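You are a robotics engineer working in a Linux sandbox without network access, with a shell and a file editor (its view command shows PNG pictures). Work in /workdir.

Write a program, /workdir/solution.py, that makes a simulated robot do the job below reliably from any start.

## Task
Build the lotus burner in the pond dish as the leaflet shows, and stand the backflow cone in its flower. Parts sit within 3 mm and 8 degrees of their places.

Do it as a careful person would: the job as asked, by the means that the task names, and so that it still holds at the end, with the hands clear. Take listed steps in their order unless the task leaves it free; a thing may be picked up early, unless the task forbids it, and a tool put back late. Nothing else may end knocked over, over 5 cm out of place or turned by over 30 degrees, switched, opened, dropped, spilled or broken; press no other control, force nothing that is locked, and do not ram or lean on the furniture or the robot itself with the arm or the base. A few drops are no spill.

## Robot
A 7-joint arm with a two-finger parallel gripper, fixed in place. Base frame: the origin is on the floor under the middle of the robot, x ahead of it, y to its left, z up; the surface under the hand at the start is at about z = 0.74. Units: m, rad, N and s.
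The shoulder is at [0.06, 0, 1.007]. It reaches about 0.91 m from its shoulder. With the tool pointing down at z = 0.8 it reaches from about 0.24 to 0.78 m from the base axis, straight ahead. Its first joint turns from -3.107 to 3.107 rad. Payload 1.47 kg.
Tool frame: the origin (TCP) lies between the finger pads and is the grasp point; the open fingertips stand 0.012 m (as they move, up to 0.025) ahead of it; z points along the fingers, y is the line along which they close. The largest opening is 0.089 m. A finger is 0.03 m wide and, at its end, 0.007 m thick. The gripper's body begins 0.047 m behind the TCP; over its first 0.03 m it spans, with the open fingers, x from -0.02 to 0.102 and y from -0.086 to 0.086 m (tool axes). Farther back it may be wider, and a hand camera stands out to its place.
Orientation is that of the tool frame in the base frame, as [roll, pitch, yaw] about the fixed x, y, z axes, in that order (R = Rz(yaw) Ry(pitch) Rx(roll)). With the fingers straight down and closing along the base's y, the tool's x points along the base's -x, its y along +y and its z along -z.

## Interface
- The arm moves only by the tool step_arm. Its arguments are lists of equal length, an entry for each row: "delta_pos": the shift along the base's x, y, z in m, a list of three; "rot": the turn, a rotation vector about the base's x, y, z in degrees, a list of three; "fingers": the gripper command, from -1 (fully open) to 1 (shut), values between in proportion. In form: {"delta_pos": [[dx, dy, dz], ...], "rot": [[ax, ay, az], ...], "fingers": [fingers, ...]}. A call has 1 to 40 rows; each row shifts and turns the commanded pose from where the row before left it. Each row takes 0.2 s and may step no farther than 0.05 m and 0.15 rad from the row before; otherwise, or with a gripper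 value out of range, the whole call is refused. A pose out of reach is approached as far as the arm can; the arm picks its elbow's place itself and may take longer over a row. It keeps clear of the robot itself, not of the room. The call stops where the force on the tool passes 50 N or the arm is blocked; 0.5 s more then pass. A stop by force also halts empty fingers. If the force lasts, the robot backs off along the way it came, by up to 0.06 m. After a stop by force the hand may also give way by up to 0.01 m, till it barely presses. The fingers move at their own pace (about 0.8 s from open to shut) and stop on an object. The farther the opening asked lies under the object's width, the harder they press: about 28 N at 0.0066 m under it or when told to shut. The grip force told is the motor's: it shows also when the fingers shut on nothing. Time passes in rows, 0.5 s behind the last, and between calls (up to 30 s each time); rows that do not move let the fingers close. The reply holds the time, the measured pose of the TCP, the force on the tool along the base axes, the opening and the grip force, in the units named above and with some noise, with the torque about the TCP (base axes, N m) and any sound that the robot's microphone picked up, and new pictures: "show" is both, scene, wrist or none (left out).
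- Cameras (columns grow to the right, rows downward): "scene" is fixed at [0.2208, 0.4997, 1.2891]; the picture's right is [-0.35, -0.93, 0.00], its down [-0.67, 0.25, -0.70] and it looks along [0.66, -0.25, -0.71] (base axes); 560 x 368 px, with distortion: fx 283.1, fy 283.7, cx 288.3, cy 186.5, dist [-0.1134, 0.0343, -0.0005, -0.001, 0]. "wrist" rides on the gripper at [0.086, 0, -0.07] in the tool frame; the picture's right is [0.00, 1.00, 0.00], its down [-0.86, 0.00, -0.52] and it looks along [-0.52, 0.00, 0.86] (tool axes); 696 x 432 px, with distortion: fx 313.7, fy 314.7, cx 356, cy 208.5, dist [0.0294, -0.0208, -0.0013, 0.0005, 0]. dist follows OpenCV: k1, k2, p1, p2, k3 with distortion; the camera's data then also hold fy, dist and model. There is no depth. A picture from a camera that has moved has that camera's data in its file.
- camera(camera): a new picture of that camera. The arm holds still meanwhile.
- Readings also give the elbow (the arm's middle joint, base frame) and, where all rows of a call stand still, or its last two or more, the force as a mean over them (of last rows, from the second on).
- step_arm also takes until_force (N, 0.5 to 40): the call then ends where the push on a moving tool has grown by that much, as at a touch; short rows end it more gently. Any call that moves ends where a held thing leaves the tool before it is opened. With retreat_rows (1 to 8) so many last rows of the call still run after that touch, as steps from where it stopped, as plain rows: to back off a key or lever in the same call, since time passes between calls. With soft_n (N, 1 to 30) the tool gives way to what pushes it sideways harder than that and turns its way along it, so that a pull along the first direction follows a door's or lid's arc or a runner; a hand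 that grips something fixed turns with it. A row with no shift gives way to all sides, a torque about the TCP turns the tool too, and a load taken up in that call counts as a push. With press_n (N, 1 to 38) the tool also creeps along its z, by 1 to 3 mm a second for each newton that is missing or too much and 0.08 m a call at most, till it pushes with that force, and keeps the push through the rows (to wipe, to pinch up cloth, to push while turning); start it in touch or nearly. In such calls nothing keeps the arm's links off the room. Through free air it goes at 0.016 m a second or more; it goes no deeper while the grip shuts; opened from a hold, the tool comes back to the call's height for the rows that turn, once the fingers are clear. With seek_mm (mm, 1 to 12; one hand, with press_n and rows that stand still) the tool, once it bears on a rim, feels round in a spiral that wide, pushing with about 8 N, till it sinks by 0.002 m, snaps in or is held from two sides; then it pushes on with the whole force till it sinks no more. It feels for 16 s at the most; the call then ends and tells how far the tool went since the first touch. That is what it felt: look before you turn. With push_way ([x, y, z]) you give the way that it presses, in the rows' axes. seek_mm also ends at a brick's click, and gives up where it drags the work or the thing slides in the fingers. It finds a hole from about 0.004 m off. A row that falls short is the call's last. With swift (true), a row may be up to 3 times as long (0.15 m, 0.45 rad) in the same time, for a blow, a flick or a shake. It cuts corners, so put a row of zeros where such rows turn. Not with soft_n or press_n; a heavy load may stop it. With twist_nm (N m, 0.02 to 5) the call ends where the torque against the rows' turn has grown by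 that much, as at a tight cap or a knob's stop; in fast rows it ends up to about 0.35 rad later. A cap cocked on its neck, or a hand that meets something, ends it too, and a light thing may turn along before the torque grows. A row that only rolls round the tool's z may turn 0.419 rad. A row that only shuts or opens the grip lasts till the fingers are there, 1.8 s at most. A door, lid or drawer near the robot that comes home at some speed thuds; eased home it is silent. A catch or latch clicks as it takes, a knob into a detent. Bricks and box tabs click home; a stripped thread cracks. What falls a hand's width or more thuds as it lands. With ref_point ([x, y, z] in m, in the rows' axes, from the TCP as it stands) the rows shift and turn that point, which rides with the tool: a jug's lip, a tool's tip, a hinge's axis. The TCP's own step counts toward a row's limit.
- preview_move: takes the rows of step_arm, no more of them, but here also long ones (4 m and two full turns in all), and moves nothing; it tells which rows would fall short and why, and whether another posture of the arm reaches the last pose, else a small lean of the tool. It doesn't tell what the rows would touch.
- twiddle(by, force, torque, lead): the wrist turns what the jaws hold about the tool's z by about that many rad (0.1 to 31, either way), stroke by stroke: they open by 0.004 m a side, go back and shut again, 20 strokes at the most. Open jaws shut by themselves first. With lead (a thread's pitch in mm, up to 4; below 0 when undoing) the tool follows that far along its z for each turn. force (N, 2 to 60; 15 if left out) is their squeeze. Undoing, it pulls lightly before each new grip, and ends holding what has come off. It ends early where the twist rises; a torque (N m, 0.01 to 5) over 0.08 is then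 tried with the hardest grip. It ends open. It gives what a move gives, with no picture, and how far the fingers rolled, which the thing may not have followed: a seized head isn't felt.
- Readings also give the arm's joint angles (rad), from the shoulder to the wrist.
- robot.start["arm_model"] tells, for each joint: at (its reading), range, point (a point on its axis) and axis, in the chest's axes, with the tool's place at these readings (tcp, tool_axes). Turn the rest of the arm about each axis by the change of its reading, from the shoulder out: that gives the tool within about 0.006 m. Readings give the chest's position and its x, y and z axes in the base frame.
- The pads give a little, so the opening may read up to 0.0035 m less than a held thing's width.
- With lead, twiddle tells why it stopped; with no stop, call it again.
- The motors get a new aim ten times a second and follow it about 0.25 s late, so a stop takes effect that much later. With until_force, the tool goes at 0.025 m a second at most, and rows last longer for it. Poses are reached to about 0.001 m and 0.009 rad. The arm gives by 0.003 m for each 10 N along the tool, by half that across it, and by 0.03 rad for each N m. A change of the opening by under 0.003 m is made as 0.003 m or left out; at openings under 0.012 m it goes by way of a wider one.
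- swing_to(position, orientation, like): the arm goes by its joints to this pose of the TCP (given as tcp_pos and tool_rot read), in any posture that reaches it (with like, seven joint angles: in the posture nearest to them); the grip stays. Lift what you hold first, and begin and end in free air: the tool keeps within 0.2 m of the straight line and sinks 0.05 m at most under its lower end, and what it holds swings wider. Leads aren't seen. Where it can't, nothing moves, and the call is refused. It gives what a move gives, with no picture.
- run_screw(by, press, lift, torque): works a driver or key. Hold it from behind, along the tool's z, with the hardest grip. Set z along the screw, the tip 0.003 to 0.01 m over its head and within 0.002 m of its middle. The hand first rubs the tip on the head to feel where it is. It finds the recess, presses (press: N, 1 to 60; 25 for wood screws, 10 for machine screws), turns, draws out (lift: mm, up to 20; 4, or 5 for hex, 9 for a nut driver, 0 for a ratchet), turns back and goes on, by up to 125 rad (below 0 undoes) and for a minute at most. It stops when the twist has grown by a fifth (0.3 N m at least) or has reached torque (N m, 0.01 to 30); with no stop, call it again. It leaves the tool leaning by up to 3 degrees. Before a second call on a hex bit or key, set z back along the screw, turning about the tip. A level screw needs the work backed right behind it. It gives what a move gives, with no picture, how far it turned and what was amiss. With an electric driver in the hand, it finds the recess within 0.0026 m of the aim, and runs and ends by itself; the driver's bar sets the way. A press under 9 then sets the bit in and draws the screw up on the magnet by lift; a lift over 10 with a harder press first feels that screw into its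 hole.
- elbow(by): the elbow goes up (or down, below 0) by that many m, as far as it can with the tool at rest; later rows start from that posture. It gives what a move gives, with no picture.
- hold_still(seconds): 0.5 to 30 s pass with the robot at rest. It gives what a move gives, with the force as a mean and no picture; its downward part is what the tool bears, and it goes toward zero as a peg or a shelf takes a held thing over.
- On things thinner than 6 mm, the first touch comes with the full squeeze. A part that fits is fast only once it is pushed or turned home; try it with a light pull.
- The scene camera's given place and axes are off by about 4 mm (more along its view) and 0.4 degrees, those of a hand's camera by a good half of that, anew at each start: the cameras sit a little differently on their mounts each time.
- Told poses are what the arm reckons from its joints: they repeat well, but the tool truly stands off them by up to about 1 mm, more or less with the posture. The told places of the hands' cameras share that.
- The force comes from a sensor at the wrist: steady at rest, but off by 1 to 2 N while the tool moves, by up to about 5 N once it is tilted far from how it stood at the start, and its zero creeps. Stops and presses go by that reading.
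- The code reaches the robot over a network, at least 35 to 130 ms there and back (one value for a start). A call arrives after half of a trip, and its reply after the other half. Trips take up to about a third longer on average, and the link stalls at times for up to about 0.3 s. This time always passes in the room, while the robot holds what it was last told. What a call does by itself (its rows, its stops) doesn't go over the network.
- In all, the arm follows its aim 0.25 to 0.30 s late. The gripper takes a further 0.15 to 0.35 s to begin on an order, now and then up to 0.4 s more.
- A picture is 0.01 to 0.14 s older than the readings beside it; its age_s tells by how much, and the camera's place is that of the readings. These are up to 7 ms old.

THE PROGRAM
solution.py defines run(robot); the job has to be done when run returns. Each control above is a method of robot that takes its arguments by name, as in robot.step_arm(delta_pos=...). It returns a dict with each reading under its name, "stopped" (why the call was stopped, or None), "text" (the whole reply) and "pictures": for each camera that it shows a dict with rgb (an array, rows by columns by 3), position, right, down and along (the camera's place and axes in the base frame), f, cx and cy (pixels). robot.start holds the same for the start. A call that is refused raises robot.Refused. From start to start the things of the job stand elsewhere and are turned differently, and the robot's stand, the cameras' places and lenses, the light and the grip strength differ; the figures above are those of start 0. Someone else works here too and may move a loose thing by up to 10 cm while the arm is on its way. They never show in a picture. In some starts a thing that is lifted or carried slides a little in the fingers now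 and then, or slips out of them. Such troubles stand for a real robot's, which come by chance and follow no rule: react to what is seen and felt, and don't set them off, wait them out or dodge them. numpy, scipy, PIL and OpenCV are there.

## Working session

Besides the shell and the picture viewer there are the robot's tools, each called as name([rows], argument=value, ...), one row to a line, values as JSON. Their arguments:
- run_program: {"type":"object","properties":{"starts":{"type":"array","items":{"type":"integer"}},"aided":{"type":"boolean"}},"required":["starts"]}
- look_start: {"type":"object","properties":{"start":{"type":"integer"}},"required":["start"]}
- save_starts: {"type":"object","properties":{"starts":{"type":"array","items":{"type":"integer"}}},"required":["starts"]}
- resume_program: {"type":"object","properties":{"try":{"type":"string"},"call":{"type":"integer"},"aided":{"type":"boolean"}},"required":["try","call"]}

Start 0 reads:
time_s: 0.0
tcp_pos: [0.4629, -0.0174, 0.9838]
tool_rot: [-3.142, 0.0, -3.14]
wrist_force: [0.0, 0.0, 0.0]
wrist_torque: [0.0, 0.0, 0.0]
opening: 0.0887
finger_force: 0.0
joint angles: [1.466, 1.086, -2.012, 2.152, 0.929, 1.632, 2.325]
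elbow: [0.1331, 0.2421, 1.1639]
chest position: [0.0, 0.0001, 1.0071]
chest axes: [[1.0, 0.0, 0.0], [0.0, 1.0, 0.0], [0.0, 0.0, 1.0]]
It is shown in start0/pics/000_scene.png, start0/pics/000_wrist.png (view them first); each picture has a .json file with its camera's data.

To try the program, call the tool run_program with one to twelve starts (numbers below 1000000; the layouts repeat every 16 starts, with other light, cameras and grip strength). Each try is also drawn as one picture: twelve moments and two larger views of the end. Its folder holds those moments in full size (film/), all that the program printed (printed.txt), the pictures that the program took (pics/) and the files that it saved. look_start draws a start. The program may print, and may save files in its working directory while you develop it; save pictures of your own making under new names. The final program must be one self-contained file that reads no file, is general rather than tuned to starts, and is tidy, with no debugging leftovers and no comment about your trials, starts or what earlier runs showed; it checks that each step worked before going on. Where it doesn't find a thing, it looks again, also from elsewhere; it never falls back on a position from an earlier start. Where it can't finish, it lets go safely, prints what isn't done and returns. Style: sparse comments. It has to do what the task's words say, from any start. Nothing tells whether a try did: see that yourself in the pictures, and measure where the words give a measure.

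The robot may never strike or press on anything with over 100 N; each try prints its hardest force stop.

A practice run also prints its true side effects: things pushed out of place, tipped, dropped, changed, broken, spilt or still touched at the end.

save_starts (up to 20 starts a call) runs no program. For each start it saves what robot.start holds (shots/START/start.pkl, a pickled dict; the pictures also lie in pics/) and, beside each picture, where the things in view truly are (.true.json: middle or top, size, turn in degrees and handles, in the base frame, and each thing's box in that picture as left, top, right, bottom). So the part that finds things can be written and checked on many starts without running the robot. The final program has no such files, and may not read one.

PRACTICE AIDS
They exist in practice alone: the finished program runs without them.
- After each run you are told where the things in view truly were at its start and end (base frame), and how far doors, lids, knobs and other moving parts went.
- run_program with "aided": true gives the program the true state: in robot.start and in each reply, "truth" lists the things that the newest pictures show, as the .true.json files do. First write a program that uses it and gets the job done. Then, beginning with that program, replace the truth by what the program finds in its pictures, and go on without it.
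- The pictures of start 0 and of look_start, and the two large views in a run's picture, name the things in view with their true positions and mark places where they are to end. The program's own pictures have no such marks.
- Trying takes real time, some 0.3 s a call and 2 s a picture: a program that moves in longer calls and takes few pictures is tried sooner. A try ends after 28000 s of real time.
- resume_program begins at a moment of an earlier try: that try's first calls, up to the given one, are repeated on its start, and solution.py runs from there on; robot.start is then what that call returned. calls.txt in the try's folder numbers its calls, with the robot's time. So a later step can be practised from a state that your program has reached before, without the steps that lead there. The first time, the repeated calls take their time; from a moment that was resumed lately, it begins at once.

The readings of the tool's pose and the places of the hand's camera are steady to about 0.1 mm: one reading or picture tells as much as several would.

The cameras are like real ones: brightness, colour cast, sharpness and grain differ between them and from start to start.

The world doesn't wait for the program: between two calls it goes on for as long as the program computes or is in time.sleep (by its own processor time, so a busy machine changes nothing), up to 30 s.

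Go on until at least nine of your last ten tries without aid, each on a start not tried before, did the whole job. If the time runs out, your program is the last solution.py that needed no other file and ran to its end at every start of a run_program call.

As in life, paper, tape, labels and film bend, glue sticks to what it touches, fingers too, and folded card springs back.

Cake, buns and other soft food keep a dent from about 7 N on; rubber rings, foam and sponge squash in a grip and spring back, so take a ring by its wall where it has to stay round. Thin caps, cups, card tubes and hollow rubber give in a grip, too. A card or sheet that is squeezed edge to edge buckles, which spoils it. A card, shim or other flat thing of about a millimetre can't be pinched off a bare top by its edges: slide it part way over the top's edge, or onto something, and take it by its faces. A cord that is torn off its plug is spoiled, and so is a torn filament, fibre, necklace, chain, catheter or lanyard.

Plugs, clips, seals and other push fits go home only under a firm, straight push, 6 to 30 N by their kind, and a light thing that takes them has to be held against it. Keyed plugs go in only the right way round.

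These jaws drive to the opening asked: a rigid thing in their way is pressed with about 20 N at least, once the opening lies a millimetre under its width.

```bash
cd /workdir; ls -laR . | head -50; cat start0/pics/*.json; nproc; free -g; python3 -c "import cv2, numpy, scipy; print(cv2.__version__, numpy.__version__, scipy.__version__)"
```

```text
.:
total 16
drwxr-xr-x  4 agent agent 4096 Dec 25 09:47 .
drwxr-xr-x 22 root  root  4096 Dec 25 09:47 ..
drwxr-xr-x  2 agent agent 4096 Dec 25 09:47 pics
drwxr-xr-x  3 agent agent 4096 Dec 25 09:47 start0

./pics:
total 8
drwxr-xr-x 2 agent agent 4096 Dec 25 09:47 .
drwxr-xr-x 4 agent agent 4096 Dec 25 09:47 ..

./start0:
total 12
drwxr-xr-x 3 agent agent 4096 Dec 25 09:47 .
drwxr-xr-x 4 agent agent 4096 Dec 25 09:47 ..
drwxr-xr-x 2 agent agent 4096 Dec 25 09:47 pics

./start0/pics:
total 756
drwxr-xr-x 2 agent agent   4096 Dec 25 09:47 .
drwxr-xr-x 3 agent agent   4096 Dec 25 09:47 ..
-rw-r--r-- 1 agent agent    275 Jan  1  1970 000_scene.json
-rw-r--r-- 1 agent agent 301103 Jan  1  1970 000_scene.png
-rw-r--r-- 1 agent agent    276 Jan  1  1970 000_wrist.json
-rw-r--r-- 1 agent agent 450768 Jan  1  1970 000_wrist.png
{"position": [0.2208, 0.4997, 1.2891], "right": [-0.355, -0.9349, 0.0], "down": [-0.6663, 0.253, -0.7015], "along": [0.6558, -0.249, -0.7127], "f": 283.1, "cx": 288.3, "cy": 186.5, "fy": 283.7, "dist": [-0.1134, 0.0343, -0.0005, -0.001, 0], "model": "radial", "age_s": 0.116}{"position": [0.3768, -0.0173, 1.0545], "right": [-0.0006, 1.0, 0.0013], "down": [0.8563, -0.0001, 0.5166], "along": [0.5166, 0.0014, -0.8563], "f": 313.7, "cx": 356.0, "cy": 208.5, "fy": 314.7, "dist": [0.0294, -0.0208, -0.0013, 0.0005, 0], "model": "radial", "age_s": 0.141}2
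               total        used        free      shared  buff/cache   available
Mem:               3           0           3           0           0           3
Swap:              0           0           0
4.12.0 2.3.5 1.16.1
```

View /workdir/start0/pics/000_scene.png

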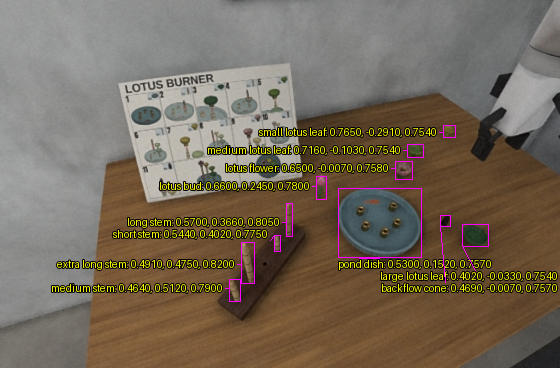

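View /workdir/start0/pics/000_wrist.png

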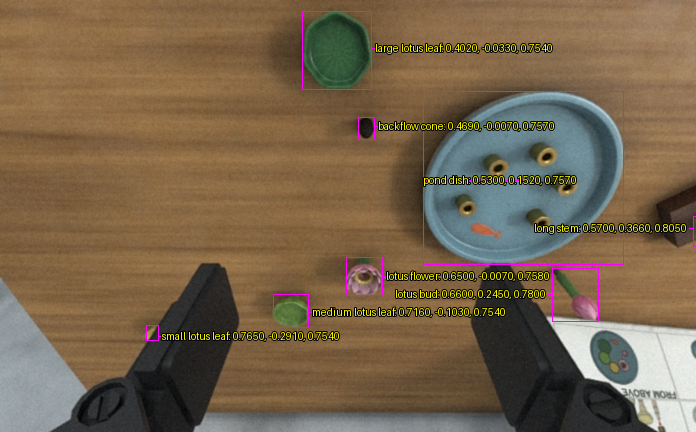

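save_starts(starts=[0,1,2,3,4,5,6,7,8,9,10,11,12,13,14,15])

```text
shots/0: start.pkl, pics/000_scene.true.json, pics/000_wrist.true.json
shots/1: start.pkl, pics/000_scene.true.json, pics/000_wrist.true.json
shots/2: start.pkl, pics/000_scene.true.json, pics/000_wrist.true.json
shots/3: start.pkl, pics/000_scene.true.json, pics/000_wrist.true.json
shots/4: start.pkl, pics/000_scene.true.json, pics/000_wrist.true.json
shots/5: start.pkl, pics/000_scene.true.json, pics/000_wrist.true.json
shots/6: start.pkl, pics/000_scene.true.json, pics/000_wrist.true.json
shots/7: start.pkl, pics/000_scene.true.json, pics/000_wrist.true.json
shots/8: start.pkl, pics/000_scene.true.json, pics/000_wrist.true.json
shots/9: start.pkl, pics/000_scene.true.json, pics/000_wrist.true.json
shots/10: start.pkl, pics/000_scene.true.json, pics/000_wrist.true.json
shots/11: start.pkl, pics/000_scene.true.json, pics/000_wrist.true.json
shots/12: start.pkl, pics/000_scene.true.json, pics/000_wrist.true.json
shots/13: start.pkl, pics/000_scene.true.json, pics/000_wrist.true.json
shots/14: start.pkl, pics/000_scene.true.json, pics/000_wrist.true.json
shots/15: start.pkl, pics/000_scene.true.json, pics/000_wrist.true.json
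```

look_start(start=1)

```text
time_s: 0.0
tcp_pos: [0.4013, 0.2308, 1.0486]
tool_rot: [3.141, 0.0, 3.141]
wrist_force: [0.0, 0.0, 0.0]
wrist_torque: [0.0, 0.0, 0.0]
opening: 0.0888
finger_force: 0.0
joint angles: [0.843, -0.236, -0.22, 2.047, -0.052, 1.323, -2.501]
elbow: [0.0558, -0.0211, 1.304]
chest position: [-0.0001, 0.0, 1.007]
chest axes: [[1.0, 0.0, 0.0], [0.0, 1.0, 0.0], [0.0, 0.0, 1.0]]
pictures: runs/002_start1/pics/000_scene.png, runs/002_start1/pics/000_wrist.png
```

```bash
cd /workdir; ls -R shots/0 runs; cat shots/0/pics/000_scene.true.json; echo; cat shots/0/pics/000_wrist.true.json; python3 -c "
import pickle
s=pickle.load(open('shots/0/start.pkl','rb'))
for k,v in s.items():
    if k=='pictures':
        for c,p in v.items(): print(c,{a:(b if a!='rgb' else b.shape) for a,b in p.items()})
    else: print(k,v)
"
```

```text
runs:
002_start1

runs/002_start1:
pics

runs/002_start1/pics:
000_scene.json
000_scene.png
000_wrist.json
000_wrist.png

shots/0:
pics
start.pkl

shots/0/pics:
000_scene.json
000_scene.png
000_scene.true.json
000_wrist.json
000_wrist.png
000_wrist.true.json
{"time_s": 0.0, "things": [{"name": "pond dish", "centre": [0.53, 0.152, 0.757], "size": [0.196, 0.196, 0.034], "yaw": 91.0, "tilt": 0, "foot_top_z": [0.74, 0.774], "box": [338, 188, 421, 257]}, {"name": "short stem", "centre": [0.544, 0.402, 0.775], "size": [0.012, 0.012, 0.058], "yaw": -54.0, "tilt": 0, "foot_top_z": [0.746, 0.804], "box": [274, 235, 280, 251]}, {"name": "large lotus leaf", "centre": [0.402, -0.033, 0.754], "size": [0.058, 0.057, 0.029], "yaw": 168.0, "tilt": 0, "foot_top_z": [0.74, 0.769], "box": [462, 224, 488, 246]}, {"name": "medium stem", "centre": [0.464, 0.512, 0.79], "size": [0.012, 0.012, 0.088], "yaw": -54.0, "tilt": 0, "foot_top_z": [0.746, 0.834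], "box": [229, 279, 240, 301]}, {"name": "medium lotus leaf", "centre": [0.716, -0.103, 0.754], "size": [0.05, 0.049, 0.029], "yaw": -54.0, "tilt": 0, "foot_top_z": [0.74, 0.769], "box": [407, 144, 423, 157]}, {"name": "long stem", "centre": [0.57, 0.366, 0.805], "size": [0.012, 0.012, 0.118], "yaw": -54.0, "tilt": 0, "foot_top_z": [0.746, 0.864], "box": [286, 203, 292, 236]}, {"name": "small lotus leaf", "centre": [0.765, -0.291, 0.754], "size": [0.042, 0.041, 0.029], "yaw": 76.0, "tilt": 0, "foot_top_z": [0.74, 0.769], "box": [443, 125, 455, 137]}, {"name": "extra long stem", "centre": [0.491, 0.475, 0.82], "size": [0.012, 0.012, 0.148], "yaw": -54.0, "tilt": 0, "foot_top_z": [0.746, 0.894], "box": [241, 242, 254, 283]}, {"name": "lotus flower", "centre": [0.65, -0.007, 0.758], "size": [0.043, 0.043, 0.036], "yaw": 71.0, "tilt": 0, "foot_top_z": [0.74, 0.776], "box": [395, 161, 412, 179]}, {"name": "lotus bud", "centre": [0.66, 0.245, 0.78], "size": [0.022, 0.022, 0.081], "yaw": -69.0, "tilt": 0, "foot_top_z": [0.74, 0.821], "box": [316, 176, 326, 199]}, {"name": "backflow cone", "centre": [0.469, -0.007, 0.757], "size": [0.015, 0.015, 0.034], "yaw": -136.0, "tilt": 0, "foot_top_z": [0.74, 0.774], "box": [440, 215, 450, 226]}]}
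{"time_s": 0.0, "things": [{"name": "pond dish", "centre": [0.53, 0.152, 0.757], "size": [0.196, 0.196, 0.034], "yaw": 91.0, "tilt": 0, "foot_top_z": [0.74, 0.774], "box": [423, 91, 623, 264]}, {"name": "short stem", "centre": [0.544, 0.402, 0.775], "size": [0.012, 0.012, 0.058], "yaw": -54.0, "tilt": 0, "foot_top_z": [0.746, 0.804]}, {"name": "large lotus leaf", "centre": [0.402, -0.033, 0.754], "size": [0.058, 0.057, 0.029], "yaw": 168.0, "tilt": 0, "foot_top_z": [0.74, 0.769], "box": [302, 11, 371, 89]}, {"name": "medium stem", "centre": [0.464, 0.512, 0.79], "size": [0.012, 0.012, 0.088], "yaw": -54.0, "tilt": 0, "foot_top_z": [0.746, 0.834]}, {"name": "medium lotus leaf", "centre": [0.716, -0.103, 0.754], "size": [0.05, 0.049, 0.029], "yaw": -54.0, "tilt": 0, "foot_top_z": [0.74, 0.769], "box": [273, 294, 308, 327]}, {"name": "long stem", "centre": [0.57, 0.366, 0.805], "size": [0.012, 0.012, 0.118], "yaw": -54.0, "tilt": 0, "foot_top_z": [0.746, 0.864], "box": [693, 216, 727, 246]}, {"name": "small lotus leaf", "centre": [0.765, -0.291, 0.754], "size": [0.042, 0.041, 0.029], "yaw": 76.0, "tilt": 0, "foot_top_z": [0.74, 0.769], "box": [146, 325, 158, 340]}, {"name": "extra long stem", "centre": [0.491, 0.475, 0.82], "size": [0.012, 0.012, 0.148], "yaw": -54.0, "tilt": 0, "foot_top_z": [0.746, 0.894]}, {"name": "lotus flower", "centre": [0.65, -0.007, 0.758], "size": [0.043, 0.043, 0.036], "yaw": 71.0, "tilt": 0, "foot_top_z": [0.74, 0.776], "box": [346, 257, 382, 295]}, {"name": "lotus bud", "centre": [0.66, 0.245, 0.78], "size": [0.022, 0.022, 0.081], "yaw": -69.0, "tilt": 0, "foot_top_z": [0.74, 0.821], "box": [552, 268, 598, 321]}, {"name": "backflow cone", "centre": [0.469, -0.007, 0.757], "size": [0.015, 0.015, 0.034], "yaw": -136.0, "tilt": 0, "foot_top_z": [0.74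, 0.774], "box": [358, 117, 374, 139]}]}stopped None
text time_s: 0.0
tcp_pos: [0.4629, -0.0174, 0.9838]
tool_rot: [-3.142, 0.0, -3.14]
wrist_force: [0.0, 0.0, 0.0]
wrist_torque: [0.0, 0.0, 0.0]
opening: 0.0887
finger_force: 0.0
joint angles: [1.466, 1.086, -2.012, 2.152, 0.929, 1.632, 2.325]
elbow: [0.1331, 0.2421, 1.1639]
chest position: [0.0, 0.0001, 1.0071]
chest axes: [[1.0, 0.0, 0.0], [0.0, 1.0, 0.0], [0.0, 0.0, 1.0]]
time_s 0.0
tcp_pos [0.4629, -0.0174, 0.9838]
tool_rot [-3.142, 0.0, -3.14]
wrist_force [0.0, 0.0, 0.0]
wrist_torque [0.0, 0.0, 0.0]
opening 0.0887
finger_force 0.0
joint angles [1.466, 1.086, -2.012, 2.152, 0.929, 1.632, 2.325]
elbow [0.1331, 0.2421, 1.1639]
chest position [0.0, 0.0001, 1.0071]
chest axes [[1.0, 0.0, 0.0], [0.0, 1.0, 0.0], [0.0, 0.0, 1.0]]
scene {'position': array([0.2208, 0.4997, 1.2891]), 'right': array([-0.355 , -0.9349,  0.    ]), 'down': array([-0.6663,  0.253 , -0.7015]), 'along': array([ 0.6558, -0.249 , -0.7127]), 'f': 283.1, 'cx': 288.3, 'cy': 186.5, 'fy': 283.7, 'dist': array([-0.1134,  0.0343, -0.0005, -0.001 ,  0.    ]), 'model': 'radial', 'age_s': 0.116, 'rgb': (368, 560, 3)}
wrist {'position': array([ 0.3768, -0.0173,  1.0545]), 'right': array([-6.0e-04,  1.0e+00,  1.3e-03]), 'down': array([ 8.563e-01, -1.000e-04,  5.166e-01]), 'along': array([ 0.5166,  0.0014, -0.8563]), 'f': 313.7, 'cx': 356.0, 'cy': 208.5, 'fy': 314.7, 'dist': array([ 0.0294, -0.0208, -0.0013,  0.0005,  0.    ]), 'model': 'radial', 'age_s': 0.141, 'rgb': (432, 696, 3)}
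arm_model {'at': [1.46625, 1.0849, -2.01219, 2.15112, 0.92904, 1.63101, 2.32443], 'range': [[-3.05433, 3.05433], [-2.02458, 2.05949], [-3.05433, 3.05433], [-0.05236, 3.15905], [-3.05433, 3.05433], [-1.65806, 3.10669], [-3.05433, 3.05433]], 'point': [[0.06, 0.0, 0.0], [0.06, 0.0, 0.0], [0.087, 0.2577, 0.1368], [0.1331, 0.2423, 0.1567], [0.4107, 0.0379, 0.2235], [0.4107, 0.0379, 0.2235], [0.4628, -0.0175, 0.1265]], 'axis': [[0.0, 0.0, 1.0], [-0.9945, 0.1043, 0.0], [0.0922, 0.8795, 0.467], [0.469, 0.3753, -0.7995], [0.684, -0.727, 0.0599], [0.7283, 0.6852, 0.0002], [-0.0001, 0.0004, -1.0]], 'slides': [False, False, False, False, False, False, False], 'tcp': [0.4628, -0.0174, -0.0233], 'tool_axes': [[-1.0, -0.0012, 0.0001], [-0.0012, 1.0, 0.0004], [-0.0001, 0.0004, -1.0]]}
```

View /workdir/runs/002_start1/pics/000_scene.png

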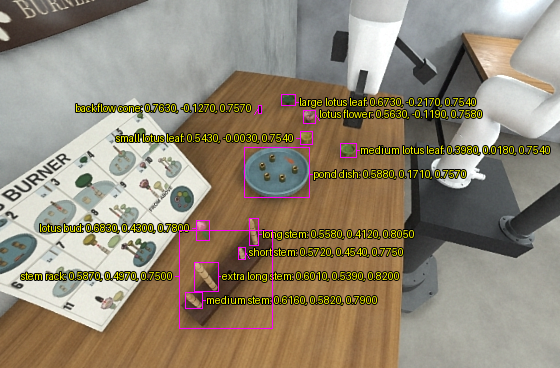

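View /workdir/runs/002_start1/pics/000_wrist.png

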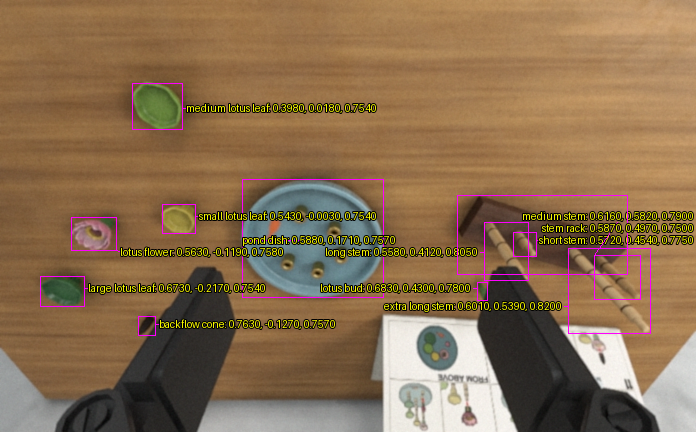

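```bash
cd /workdir; mkdir -p tmp; cat > mont.py <<'E'
import pickle, json, numpy as np, cv2
for cam in ['scene','wrist']:
  for half in range(4):
    ims=[]
    for s in range(half*4,half*4+4):
        st=pickle.load(open(f'shots/{s}/start.pkl','rb'))
        im=np.ascontiguousarray(st['pictures'][cam]['rgb'][:,:,::-1])
        cv2.putText(im,str(s),(5,20),0,0.7,(0,0,255),2)
        ims.append(im)
    cv2.imwrite(f'tmp/m_{cam}{half}.png',np.vstack([np.hstack(ims[:2]),np.hstack(ims[2:])]))
for s in range(16):
    st=pickle.load(open(f'shots/{s}/start.pkl','rb'))
    d={}
    for cam in ['scene','wrist']:
        for t in json.load(open(f'shots/{s}/pics/000_{cam}.true.json'))['things']: d[t['name']]=t
    print(s, st['tcp_pos'], st['tool_rot'], 'scene', st['pictures']['scene']['position'], st['pictures']['scene']['along'], st['pictures']['wrist']['f'], st['joint angles'])
    for n,t in sorted(d.items()): print('   ',n,t['centre'],t['size'],t['yaw'],t['tilt'],t['foot_top_z'])
E
python3 mont.py
```

```text
0 [0.4629, -0.0174, 0.9838] [-3.142, 0.0, -3.14] scene [0.2208 0.4997 1.2891] [ 0.6558 -0.249  -0.7127] 313.7 [1.466, 1.086, -2.012, 2.152, 0.929, 1.632, 2.325]
    backflow cone [0.469, -0.007, 0.757] [0.015, 0.015, 0.034] -136.0 0 [0.74, 0.774]
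    extra long stem [0.491, 0.475, 0.82] [0.012, 0.012, 0.148] -54.0 0 [0.746, 0.894]
    large lotus leaf [0.402, -0.033, 0.754] [0.058, 0.057, 0.029] 168.0 0 [0.74, 0.769]
    long stem [0.57, 0.366, 0.805] [0.012, 0.012, 0.118] -54.0 0 [0.746, 0.864]
    lotus bud [0.66, 0.245, 0.78] [0.022, 0.022, 0.081] -69.0 0 [0.74, 0.821]
    lotus flower [0.65, -0.007, 0.758] [0.043, 0.043, 0.036] 71.0 0 [0.74, 0.776]
    medium lotus leaf [0.716, -0.103, 0.754] [0.05, 0.049, 0.029] -54.0 0 [0.74, 0.769]
    medium stem [0.464, 0.512, 0.79] [0.012, 0.012, 0.088] -54.0 0 [0.746, 0.834]
    pond dish [0.53, 0.152, 0.757] [0.196, 0.196, 0.034] 91.0 0 [0.74, 0.774]
    short stem [0.544, 0.402, 0.775] [0.012, 0.012, 0.058] -54.0 0 [0.746, 0.804]
    small lotus leaf [0.765, -0.291, 0.754] [0.042, 0.041, 0.029] 76.0 0 [0.74, 0.769]
1 [0.4013, 0.2308, 1.0486] [3.141, 0.0, 3.141] scene [0.4003 0.6492 1.289 ] [ 0.1953 -0.6103 -0.7677] 313.7 [0.843, -0.236, -0.22, 2.047, -0.052, 1.323, -2.501]
    backflow cone [0.763, -0.127, 0.757] [0.015, 0.015, 0.034] 149.0 0 [0.74, 0.774]
    extra long stem [0.601, 0.539, 0.82] [0.012, 0.012, 0.148] -109.0 0 [0.746, 0.894]
    large lotus leaf [0.673, -0.217, 0.754] [0.058, 0.057, 0.029] 69.0 0 [0.74, 0.769]
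    long stem [0.558, 0.412, 0.805] [0.012, 0.012, 0.118] -109.0 0 [0.746, 0.864]
    lotus bud [0.683, 0.43, 0.78] [0.022, 0.022, 0.081] -139.0 0 [0.74, 0.821]
    lotus flower [0.563, -0.119, 0.758] [0.043, 0.043, 0.036] -109.0 0 [0.74, 0.776]
    medium lotus leaf [0.398, 0.018, 0.754] [0.05, 0.049, 0.029] -130.0 0 [0.74, 0.769]
    medium stem [0.616, 0.582, 0.79] [0.012, 0.012, 0.088] -109.0 0 [0.746, 0.834]
    pond dish [0.588, 0.171, 0.757] [0.196, 0.196, 0.034] -4.0 0 [0.74, 0.774]
    short stem [0.572, 0.454, 0.775] [0.012, 0.012, 0.058] -109.0 0 [0.746, 0.804]
    small lotus leaf [0.543, -0.003, 0.754] [0.042, 0.041, 0.029] 12.0 0 [0.74, 0.769]
    stem rack [0.587, 0.497, 0.75] [0.23, 0.06, 0.02] -109.0 0 [0.74, 0.76]
2 [0.2084, -0.3794, 1.038] [-3.142, 0.0, -3.141] scene [ 0.3998 -0.6493  1.449 ] [-0.1785  0.5883 -0.7887] 313.7 [-1.196, -0.243, -0.003, 2.089, 0.0, 1.293, 1.943]
    backflow cone [0.569, -0.373, 0.757] [0.015, 0.015, 0.034] -16.0 0 [0.74, 0.774]
    extra long stem [0.497, 0.311, 0.82] [0.012, 0.012, 0.148] -72.0 0 [0.746, 0.894]
    large lotus leaf [0.776, -0.072, 0.754] [0.058, 0.057, 0.029] -139.0 0 [0.74, 0.769]
    long stem [0.54, 0.183, 0.805] [0.012, 0.012, 0.118] -72.0 0 [0.746, 0.864]
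    lotus bud [0.664, 0.32, 0.78] [0.022, 0.022, 0.081] 115.0 0 [0.74, 0.821]
    lotus flower [0.662, -0.253, 0.758] [0.043, 0.043, 0.036] -65.0 0 [0.74, 0.776]
    medium lotus leaf [0.544, -0.302, 0.754] [0.05, 0.049, 0.029] 152.0 0 [0.74, 0.769]
    medium stem [0.482, 0.354, 0.79] [0.012, 0.012, 0.088] -72.0 0 [0.746, 0.834]
    pond dish [0.533, -0.01, 0.757] [0.196, 0.196, 0.034] 37.0 0 [0.74, 0.774]
    short stem [0.525, 0.226, 0.775] [0.012, 0.012, 0.058] -72.0 0 [0.746, 0.804]
    small lotus leaf [0.761, -0.218, 0.754] [0.042, 0.041, 0.029] 13.0 0 [0.74, 0.769]
3 [0.4325, -0.1653, 0.999] [3.141, 0.0, -3.14] scene [0.0508 0.4995 1.2892] [ 0.6464 -0.442  -0.6219] 313.7 [-0.628, -0.232, 0.194, 2.187, 0.047, 1.182, 2.681]
    backflow cone [0.462, -0.122, 0.757] [0.015, 0.015, 0.034] 48.0 0 [0.74, 0.774]
    extra long stem [0.622, 0.513, 0.82] [0.012, 0.012, 0.148] -92.0 0 [0.746, 0.894]
    large lotus leaf [0.522, 0.0, 0.754] [0.058, 0.057, 0.029] -18.0 0 [0.74, 0.769]
    long stem [0.616, 0.378, 0.805] [0.012, 0.012, 0.118] -92.0 0 [0.746, 0.864]
    lotus bud [0.5, 0.446, 0.78] [0.022, 0.022, 0.081] 61.0 0 [0.74, 0.821]
    lotus flower [0.609, -0.036, 0.758] [0.043, 0.043, 0.036] 139.0 0 [0.74, 0.776]
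    medium lotus leaf [0.583, -0.12, 0.754] [0.05, 0.049, 0.029] 116.0 0 [0.74, 0.769]
    medium stem [0.623, 0.558, 0.79] [0.012, 0.012, 0.088] -92.0 0 [0.746, 0.834]
    pond dish [0.589, 0.19, 0.757] [0.196, 0.196, 0.034] -147.0 0 [0.74, 0.774]
    short stem [0.618, 0.423, 0.775] [0.012, 0.012, 0.058] -92.0 0 [0.746, 0.804]
    small lotus leaf [0.7, -0.084, 0.754] [0.042, 0.041, 0.029] -146.0 0 [0.74, 0.769]
4 [0.4604, -0.0525, 0.9854] [-3.14, 0.0, -3.136] scene [0.4007 0.4996 1.2891] [ 0.5672 -0.3076 -0.764 ] 313.7 [-1.656, -0.897, 1.147, 2.166, 0.796, 1.487, 2.34]
    backflow cone [0.627, -0.203, 0.757] [0.015, 0.015, 0.034] -168.0 0 [0.74, 0.774]
    extra long stem [0.692, 0.471, 0.82] [0.012, 0.012, 0.148] -90.0 0 [0.746, 0.894]
    large lotus leaf [0.48, 0.133, 0.754] [0.058, 0.057, 0.029] 118.0 0 [0.74, 0.769]
    long stem [0.693, 0.336, 0.805] [0.012, 0.012, 0.118] -90.0 0 [0.746, 0.864]
    lotus bud [0.469, 0.525, 0.78] [0.022, 0.022, 0.081] 145.0 0 [0.74, 0.821]
    lotus flower [0.675, -0.142, 0.758] [0.043, 0.043, 0.036] 94.0 0 [0.74, 0.776]
    medium lotus leaf [0.605, -0.152, 0.754] [0.05, 0.049, 0.029] -180.0 0 [0.74, 0.769]
    medium stem [0.692, 0.516, 0.79] [0.012, 0.012, 0.088] -90.0 0 [0.746, 0.834]
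    pond dish [0.706, 0.09, 0.757] [0.196, 0.196, 0.034] -49.0 0 [0.74, 0.774]
    short stem [0.693, 0.381, 0.775] [0.012, 0.012, 0.058] -90.0 0 [0.746, 0.804]
    small lotus leaf [0.683, -0.3, 0.754] [0.042, 0.041, 0.029] 40.0 0 [0.74, 0.769]
5 [0.3377, -0.3348, 1.0675] [-3.14, 0.0, -3.14] scene [0.0507 0.6493 1.4493] [ 0.6076 -0.5767 -0.5462] 313.7 [-0.874, -0.152, -0.003, 1.916, -0.002, 1.375, 2.262]
    backflow cone [0.715, 0.074, 0.757] [0.015, 0.015, 0.034] 18.0 0 [0.74, 0.774]
    extra long stem [0.592, 0.48, 0.82] [0.012, 0.012, 0.148] -91.0 0 [0.746, 0.894]
    large lotus leaf [0.6, -0.08, 0.754] [0.058, 0.057, 0.029] -114.0 0 [0.74, 0.769]
    long stem [0.589, 0.345, 0.805] [0.012, 0.012, 0.118] -91.0 0 [0.746, 0.864]
    lotus bud [0.506, 0.47, 0.78] [0.022, 0.022, 0.081] 61.0 0 [0.74, 0.821]
    lotus flower [0.487, -0.145, 0.758] [0.043, 0.043, 0.036] 61.0 0 [0.74, 0.776]
    medium lotus leaf [0.711, -0.066, 0.754] [0.05, 0.049, 0.029] 151.0 0 [0.74, 0.769]
    medium stem [0.593, 0.525, 0.79] [0.012, 0.012, 0.088] -91.0 0 [0.746, 0.834]
    pond dish [0.492, 0.16, 0.757] [0.196, 0.196, 0.034] 148.0 0 [0.74, 0.774]
    short stem [0.59, 0.39, 0.775] [0.012, 0.012, 0.058] -91.0 0 [0.746, 0.804]
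    small lotus leaf [0.725, -0.149, 0.754] [0.042, 0.041, 0.029] -114.0 0 [0.74, 0.769]
6 [0.4339, 0.2039, 1.088] [-3.141, 0.0, 3.142] scene [ 0.2208 -0.4994  1.2893] [ 0.6016  0.5127 -0.6126] 313.7 [0.902, -0.192, -0.36, 1.887, -0.068, 1.435, -2.583]
    backflow cone [0.714, -0.149, 0.757] [0.015, 0.015, 0.034] -172.0 0 [0.74, 0.774]
    extra long stem [0.606, 0.418, 0.82] [0.012, 0.012, 0.148] -90.0 0 [0.746, 0.894]
    large lotus leaf [0.643, -0.234, 0.754] [0.058, 0.057, 0.029] 82.0 0 [0.74, 0.769]
    long stem [0.605, 0.283, 0.805] [0.012, 0.012, 0.118] -90.0 0 [0.746, 0.864]
    lotus bud [0.462, 0.39, 0.78] [0.022, 0.022, 0.081] 175.0 0 [0.74, 0.821]
    lotus flower [0.409, -0.063, 0.758] [0.043, 0.043, 0.036] 180.0 0 [0.74, 0.776]
    medium lotus leaf [0.514, -0.021, 0.754] [0.05, 0.049, 0.029] 134.0 0 [0.74, 0.769]
    medium stem [0.606, 0.463, 0.79] [0.012, 0.012, 0.088] -90.0 0 [0.746, 0.834]
    pond dish [0.697, 0.059, 0.757] [0.196, 0.196, 0.034] -8.0 0 [0.74, 0.774]
    short stem [0.606, 0.328, 0.775] [0.012, 0.012, 0.058] -90.0 0 [0.746, 0.804]
    small lotus leaf [0.515, 0.199, 0.754] [0.042, 0.041, 0.029] 101.0 0 [0.74, 0.769]
    stem rack [0.606, 0.373, 0.75] [0.23, 0.06, 0.02] -90.0 0 [0.74, 0.76]
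7 [0.3697, 0.1288, 1.0862] [3.142, 0.0, 3.141] scene [ 0.051  -0.4997  1.2894] [ 0.8039  0.2544 -0.5376] 313.7 [1.204, -0.609, -0.574, 2.142, -0.318, 1.532, -2.414]
    backflow cone [0.582, -0.189, 0.757] [0.015, 0.015, 0.034] 172.0 0 [0.74, 0.774]
    extra long stem [0.619, 0.336, 0.82] [0.012, 0.012, 0.148] -85.0 0 [0.746, 0.894]
    large lotus leaf [0.517, -0.42, 0.754] [0.058, 0.057, 0.029] -159.0 0 [0.74, 0.769]
    long stem [0.63, 0.201, 0.805] [0.012, 0.012, 0.118] -85.0 0 [0.746, 0.864]
    lotus bud [0.468, 0.197, 0.78] [0.022, 0.022, 0.081] 102.0 0 [0.74, 0.821]
    lotus flower [0.662, -0.205, 0.758] [0.043, 0.043, 0.036] -108.0 0 [0.74, 0.776]
    medium lotus leaf [0.634, -0.378, 0.754] [0.05, 0.049, 0.029] -102.0 0 [0.74, 0.769]
    medium stem [0.616, 0.38, 0.79] [0.012, 0.012, 0.088] -85.0 0 [0.746, 0.834]
    pond dish [0.527, -0.009, 0.757] [0.196, 0.196, 0.034] 136.0 0 [0.74, 0.774]
    short stem [0.627, 0.246, 0.775] [0.012, 0.012, 0.058] -85.0 0 [0.746, 0.804]
    small lotus leaf [0.771, -0.094, 0.754] [0.042, 0.041, 0.029] -81.0 0 [0.74, 0.769]
8 [0.4465, 0.1704, 1.0014] [3.142, 0.0, -3.141] scene [0.0507 0.6491 1.2894] [ 0.5127 -0.707  -0.4871] 313.7 [1.738, -0.499, -1.124, 2.11, -0.466, 1.293, -2.339]
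    backflow cone [0.681, 0.018, 0.757] [0.015, 0.015, 0.034] -98.0 0 [0.74, 0.774]
    extra long stem [0.611, 0.456, 0.82] [0.012, 0.012, 0.148] -105.0 0 [0.746, 0.894]
    large lotus leaf [0.389, -0.135, 0.754] [0.058, 0.057, 0.029] 177.0 0 [0.74, 0.769]
    long stem [0.575, 0.325, 0.805] [0.012, 0.012, 0.118] -105.0 0 [0.746, 0.864]
    lotus bud [0.73, 0.292, 0.78] [0.022, 0.022, 0.081] 157.0 0 [0.74, 0.821]
    lotus flower [0.597, -0.112, 0.758] [0.043, 0.043, 0.036] 29.0 0 [0.74, 0.776]
    medium lotus leaf [0.607, -0.289, 0.754] [0.05, 0.049, 0.029] 32.0 0 [0.74, 0.769]
    medium stem [0.623, 0.499, 0.79] [0.012, 0.012, 0.088] -105.0 0 [0.746, 0.834]
    pond dish [0.661, 0.147, 0.757] [0.196, 0.196, 0.034] -86.0 0 [0.74, 0.774]
    short stem [0.587, 0.369, 0.775] [0.012, 0.012, 0.058] -105.0 0 [0.746, 0.804]
    small lotus leaf [0.729, -0.003, 0.754] [0.042, 0.041, 0.029] 180.0 0 [0.74, 0.769]
    stem rack [0.599, 0.412, 0.75] [0.23, 0.06, 0.02] -105.0 0 [0.74, 0.76]
9 [0.33, -0.3812, 1.0589] [-3.141, 0.0, -3.141] scene [0.2207 0.6494 1.4492] [ 0.5855 -0.5315 -0.6121] 313.7 [-0.934, -0.042, -0.019, 1.824, -0.002, 1.36, 2.189]
    backflow cone [0.504, -0.188, 0.757] [0.015, 0.015, 0.034] 94.0 0 [0.74, 0.774]
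    extra long stem [0.629, 0.309, 0.82] [0.012, 0.012, 0.148] -92.0 0 [0.746, 0.894]
    large lotus leaf [0.715, -0.278, 0.754] [0.058, 0.057, 0.029] -175.0 0 [0.74, 0.769]
    long stem [0.625, 0.174, 0.805] [0.012, 0.012, 0.118] -92.0 0 [0.746, 0.864]
    lotus bud [0.443, 0.17, 0.78] [0.022, 0.022, 0.081] 46.0 0 [0.74, 0.821]
    lotus flower [0.516, -0.445, 0.758] [0.043, 0.043, 0.036] -111.0 0 [0.74, 0.776]
    medium lotus leaf [0.818, -0.074, 0.754] [0.05, 0.049, 0.029] 79.0 0 [0.74, 0.769]
    medium stem [0.631, 0.354, 0.79] [0.012, 0.012, 0.088] -92.0 0 [0.746, 0.834]
    pond dish [0.549, -0.013, 0.757] [0.196, 0.196, 0.034] 53.0 0 [0.74, 0.774]
    short stem [0.626, 0.219, 0.775] [0.012, 0.012, 0.058] -92.0 0 [0.746, 0.804]
    small lotus leaf [0.692, -0.354, 0.754] [0.042, 0.041, 0.029] 92.0 0 [0.74, 0.769]
10 [0.4576, -0.0692, 0.9862] [-3.142, 0.0, -3.141] scene [0.0511 0.5    1.2895] [ 0.8804 -0.0669 -0.4694] 313.7 [-1.714, -0.925, 1.145, 2.162, 0.815, 1.51, 2.286]
    backflow cone [0.457, 0.029, 0.757] [0.015, 0.015, 0.034] -99.0 0 [0.74, 0.774]
    extra long stem [0.618, 0.441, 0.82] [0.012, 0.012, 0.148] -86.0 0 [0.746, 0.894]
    large lotus leaf [0.829, -0.134, 0.754] [0.058, 0.057, 0.029] 39.0 0 [0.74, 0.769]
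    long stem [0.628, 0.307, 0.805] [0.012, 0.012, 0.118] -86.0 0 [0.746, 0.864]
    lotus bud [0.44, 0.417, 0.78] [0.022, 0.022, 0.081] 50.0 0 [0.74, 0.821]
    lotus flower [0.553, -0.295, 0.758] [0.043, 0.043, 0.036] 166.0 0 [0.74, 0.776]
    medium lotus leaf [0.558, -0.221, 0.754] [0.05, 0.049, 0.029] 23.0 0 [0.74, 0.769]
    medium stem [0.615, 0.486, 0.79] [0.012, 0.012, 0.088] -86.0 0 [0.746, 0.834]
    pond dish [0.638, 0.128, 0.757] [0.196, 0.196, 0.034] -122.0 0 [0.74, 0.774]
    short stem [0.625, 0.351, 0.775] [0.012, 0.012, 0.058] -86.0 0 [0.746, 0.804]
    small lotus leaf [0.634, -0.219, 0.754] [0.042, 0.041, 0.029] -66.0 0 [0.74, 0.769]
11 [0.4373, 0.3074, 1.0559] [3.14, 0.0, 3.14] scene [ 0.4002 -0.6489  1.2894] [ 0.215  0.85  -0.481] 313.7 [0.646, 0.023, 0.037, 1.759, 0.0, 1.358, -2.457]
    backflow cone [0.569, -0.116, 0.757] [0.015, 0.015, 0.034] 69.0 0 [0.74, 0.774]
    extra long stem [0.545, 0.469, 0.82] [0.012, 0.012, 0.148] -119.0 0 [0.746, 0.894]
    large lotus leaf [0.879, -0.024, 0.754] [0.058, 0.057, 0.029] -143.0 0 [0.74, 0.769]
    long stem [0.479, 0.351, 0.805] [0.012, 0.012, 0.118] -119.0 0 [0.746, 0.864]
    lotus bud [0.713, 0.348, 0.78] [0.022, 0.022, 0.081] -83.0 0 [0.74, 0.821]
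    lotus flower [0.657, -0.014, 0.758] [0.043, 0.043, 0.036] -83.0 0 [0.74, 0.776]
    medium lotus leaf [0.67, -0.082, 0.754] [0.05, 0.049, 0.029] -8.0 0 [0.74, 0.769]
    medium stem [0.567, 0.508, 0.79] [0.012, 0.012, 0.088] -119.0 0 [0.746, 0.834]
    pond dish [0.665, 0.131, 0.757] [0.196, 0.196, 0.034] -95.0 0 [0.74, 0.774]
    short stem [0.501, 0.391, 0.775] [0.012, 0.012, 0.058] -119.0 0 [0.746, 0.804]
    small lotus leaf [0.627, -0.267, 0.754] [0.042, 0.041, 0.029] -146.0 0 [0.74, 0.769]
    stem rack [0.523, 0.43, 0.75] [0.23, 0.06, 0.02] -119.0 0 [0.74, 0.76]
12 [0.4287, 0.3183, 1.058] [-3.141, 0.0, -3.142] scene [ 0.0506 -0.6491  1.4493] [ 0.4905  0.6774 -0.5482] 313.7 [0.679, 0.026, 0.035, 1.751, -0.002, 1.365, -2.429]
    backflow cone [0.717, -0.182, 0.757] [0.015, 0.015, 0.034] -19.0 0 [0.74, 0.774]
    extra long stem [0.616, 0.441, 0.82] [0.012, 0.012, 0.148] -91.0 0 [0.746, 0.894]
    large lotus leaf [0.715, -0.121, 0.754] [0.058, 0.057, 0.029] 100.0 0 [0.74, 0.769]
    long stem [0.614, 0.306, 0.805] [0.012, 0.012, 0.118] -91.0 0 [0.746, 0.864]
    lotus bud [0.703, 0.304, 0.78] [0.022, 0.022, 0.081] -79.0 0 [0.74, 0.821]
    lotus flower [0.617, -0.144, 0.758] [0.043, 0.043, 0.036] -159.0 0 [0.74, 0.776]
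    medium lotus leaf [0.497, -0.109, 0.754] [0.05, 0.049, 0.029] -84.0 0 [0.74, 0.769]
    medium stem [0.617, 0.486, 0.79] [0.012, 0.012, 0.088] -91.0 0 [0.746, 0.834]
    pond dish [0.601, 0.122, 0.757] [0.196, 0.196, 0.034] 133.0 0 [0.74, 0.774]
    short stem [0.615, 0.351, 0.775] [0.012, 0.012, 0.058] -91.0 0 [0.746, 0.804]
    small lotus leaf [0.787, 0.097, 0.754] [0.042, 0.041, 0.029] -166.0 0 [0.74, 0.769]
    stem rack [0.616, 0.396, 0.75] [0.23, 0.06, 0.02] -91.0 0 [0.74, 0.76]
13 [0.4542, -0.0893, 1.0125] [-3.142, 0.0, -3.142] scene [0.2209 0.4998 1.4492] [ 0.7004 -0.1808 -0.6904] 313.7 [-1.717, -0.829, 1.103, 2.108, 0.721, 1.51, 2.299]
    backflow cone [0.573, -0.058, 0.757] [0.015, 0.015, 0.034] -12.0 0 [0.74, 0.774]
    extra long stem [0.543, 0.557, 0.82] [0.012, 0.012, 0.148] -97.0 0 [0.746, 0.894]
    large lotus leaf [0.459, 0.013, 0.754] [0.058, 0.057, 0.029] 91.0 0 [0.74, 0.769]
    long stem [0.527, 0.423, 0.805] [0.012, 0.012, 0.118] -97.0 0 [0.746, 0.864]
    lotus bud [0.46, 0.282, 0.78] [0.022, 0.022, 0.081] 85.0 0 [0.74, 0.821]
    lotus flower [0.543, 0.001, 0.758] [0.043, 0.043, 0.036] -107.0 0 [0.74, 0.776]
    medium lotus leaf [0.643, -0.083, 0.754] [0.05, 0.049, 0.029] 99.0 0 [0.74, 0.769]
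    medium stem [0.548, 0.601, 0.79] [0.012, 0.012, 0.088] -97.0 0 [0.746, 0.834]
    pond dish [0.628, 0.215, 0.757] [0.196, 0.196, 0.034] -84.0 0 [0.74, 0.774]
    short stem [0.532, 0.467, 0.775] [0.012, 0.012, 0.058] -97.0 0 [0.746, 0.804]
    small lotus leaf [0.756, -0.066, 0.754] [0.042, 0.041, 0.029] 79.0 0 [0.74, 0.769]
14 [0.4234, 0.146, 1.0283] [-3.141, 0.0, 3.14] scene [0.4008 0.6495 1.2892] [ 0.6466 -0.4416 -0.622 ] 313.7 [1.237, -0.41, -0.724, 2.155, -0.278, 1.311, -2.512]
    backflow cone [0.726, -0.091, 0.757] [0.015, 0.015, 0.034] -72.0 0 [0.74, 0.774]
    extra long stem [0.595, 0.509, 0.82] [0.012, 0.012, 0.148] -114.0 0 [0.746, 0.894]
    large lotus leaf [0.424, 0.173, 0.754] [0.058, 0.057, 0.029] -45.0 0 [0.74, 0.769]
    long stem [0.54, 0.385, 0.805] [0.012, 0.012, 0.118] -114.0 0 [0.746, 0.864]
    lotus bud [0.563, 0.636, 0.78] [0.022, 0.022, 0.081] -177.0 0 [0.74, 0.821]
    lotus flower [0.62, -0.101, 0.758] [0.043, 0.043, 0.036] 37.0 0 [0.74, 0.776]
    medium lotus leaf [0.675, -0.003, 0.754] [0.05, 0.049, 0.029] 5.0 0 [0.74, 0.769]
    medium stem [0.613, 0.55, 0.79] [0.012, 0.012, 0.088] -114.0 0 [0.746, 0.834]
    pond dish [0.619, 0.218, 0.757] [0.196, 0.196, 0.034] -85.0 0 [0.74, 0.774]
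    short stem [0.559, 0.427, 0.775] [0.012, 0.012, 0.058] -114.0 0 [0.746, 0.804]
    small lotus leaf [0.578, -0.021, 0.754] [0.042, 0.041, 0.029] 103.0 0 [0.74, 0.769]
15 [0.4407, -0.3015, 1.0313] [3.141, 0.002, 3.141] scene [0.2208 0.6495 1.4492] [ 0.6293 -0.4185 -0.6549] 313.7 [-0.618, 0.021, -0.052, 1.831, 0.002, 1.288, 2.47]
    backflow cone [0.653, -0.199, 0.757] [0.015, 0.015, 0.034] 110.0 0 [0.74, 0.774]
    extra long stem [0.508, 0.299, 0.82] [0.012, 0.012, 0.148] -89.0 0 [0.746, 0.894]
    large lotus leaf [0.416, -0.076, 0.754] [0.058, 0.057, 0.029] -111.0 0 [0.74, 0.769]
    long stem [0.512, 0.164, 0.805] [0.012, 0.012, 0.118] -89.0 0 [0.746, 0.864]
    lotus bud [0.722, 0.095, 0.78] [0.022, 0.022, 0.081] 147.0 0 [0.74, 0.821]
    lotus flower [0.41, -0.293, 0.758] [0.043, 0.043, 0.036] 95.0 0 [0.74, 0.776]
    medium lotus leaf [0.733, -0.162, 0.754] [0.05, 0.049, 0.029] 139.0 0 [0.74, 0.769]
    medium stem [0.507, 0.344, 0.79] [0.012, 0.012, 0.088] -89.0 0 [0.746, 0.834]
    pond dish [0.585, 0.011, 0.757] [0.196, 0.196, 0.034] 88.0 0 [0.74, 0.774]
    short stem [0.511, 0.209, 0.775] [0.012, 0.012, 0.058] -89.0 0 [0.746, 0.804]
    small lotus leaf [0.747, -0.055, 0.754] [0.042, 0.041, 0.029] -87.0 0 [0.74, 0.769]
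```

View /workdir/tmp/m_scene0.png

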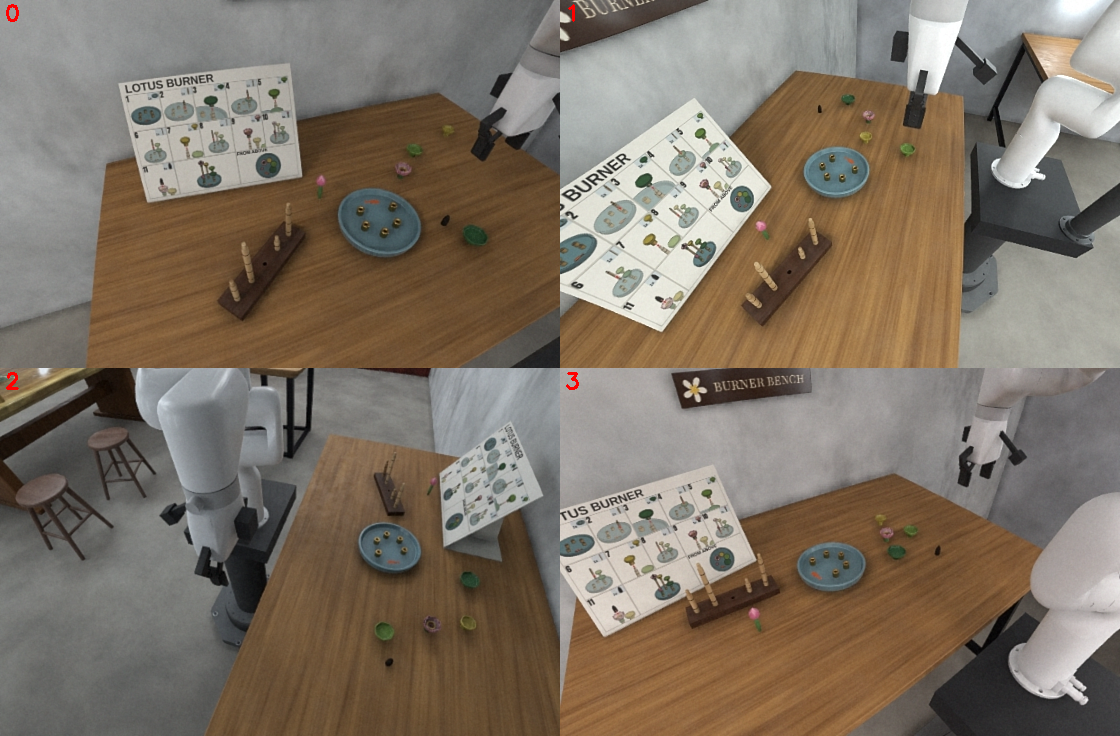

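View /workdir/tmp/m_scene1.png

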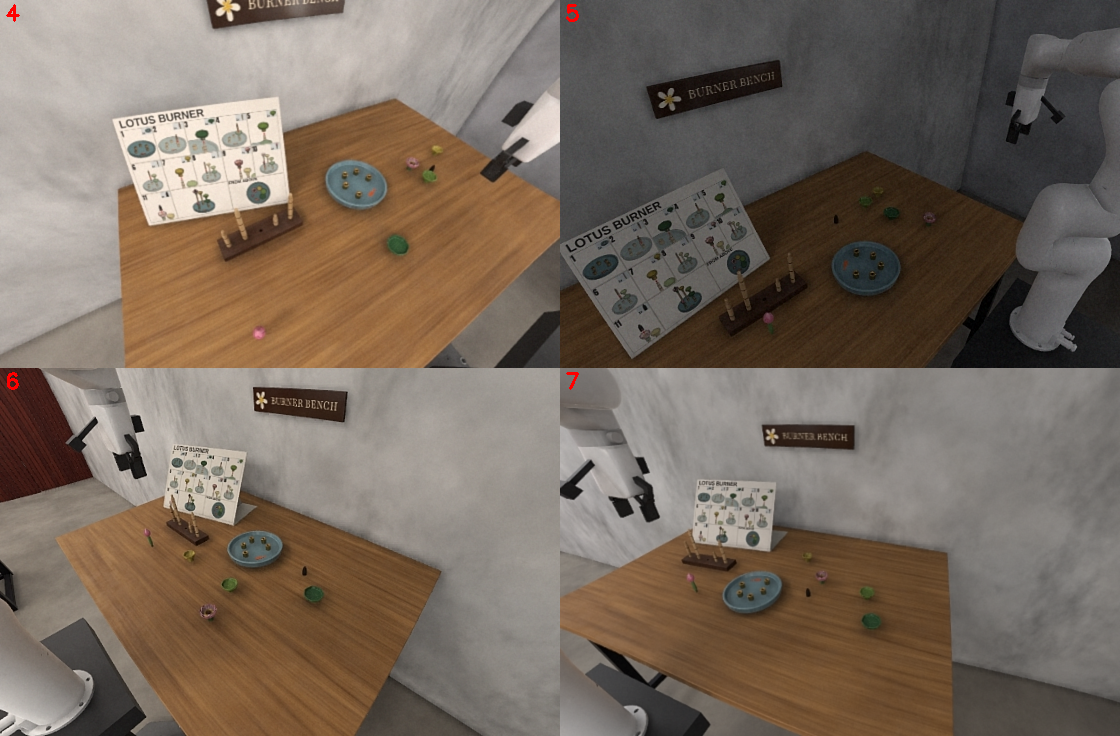

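```bash
cd /workdir; cat > lib.py <<'E'
import numpy as np, cv2, json, pickle
from scipy.spatial.transform import Rotation as Rot
def K(p): return np.array([[p['f'],0,p['cx']],[0,p.get('fy',p['f']),p['cy']],[0,0,1.]])
def Rc(p): return np.array([p['right'],p['down'],p['along']],float)
def rays(p,uv):
    uv=np.asarray(uv,float).reshape(-1,1,2)
    n=cv2.undistortPoints(uv,K(p),np.asarray(p['dist'],float)).reshape(-1,2)
    return np.c_[n,np.ones(len(n))]@Rc(p)
def onz(p,uv,z):
    d=rays(p,uv); o=np.asarray(p['position'],float)
    return o+d*((z-o[2])/d[:,2])[:,None]
def proj(p,P):
    c=(np.asarray(P,float).reshape(-1,3)-p['position'])@Rc(p).T
    return cv2.projectPoints(c,np.zeros(3),np.zeros(3),K(p),np.asarray(p['dist'],float))[0].reshape(-1,2)
def start(s): return pickle.load(open(f'/workdir/shots/{s}/start.pkl','rb'))
def loadpic(path):
    p=json.load(open(path.replace('.png','.json')))
    for k in ['position','right','down','along','dist']: p[k]=np.array(p[k],float)
    p['rgb']=np.ascontiguousarray(cv2.imread(path)[:,:,::-1])
    return p
E
python3 -c "
from lib import *
p=start(0)['pictures']['scene']
print(onz(p,[[147,202],[302,177]],0.745))
d=rays(p,[[118,69],[289,63]]); print(d)
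for z in [0.9,0.95,1.0]: print(onz(p,[[118,69],[289,63]],z))
"

```

```text
[[0.79968648 0.67651686 0.745     ]
 [0.74258359 0.2606957  0.745     ]]
[[ 1.17259484  0.2340079  -0.40593112]
 [ 0.95092424 -0.36397762 -0.40096566]]
[[1.34477555 0.72400523 0.9       ]
 [1.14358382 0.14649346 0.9       ]]
[[1.20034282 0.69518164 0.95      ]
 [1.02500456 0.19188109 0.95      ]]
[[1.05591008 0.66635804 1.        ]
 [0.9064253  0.23726872 1.        ]]
```

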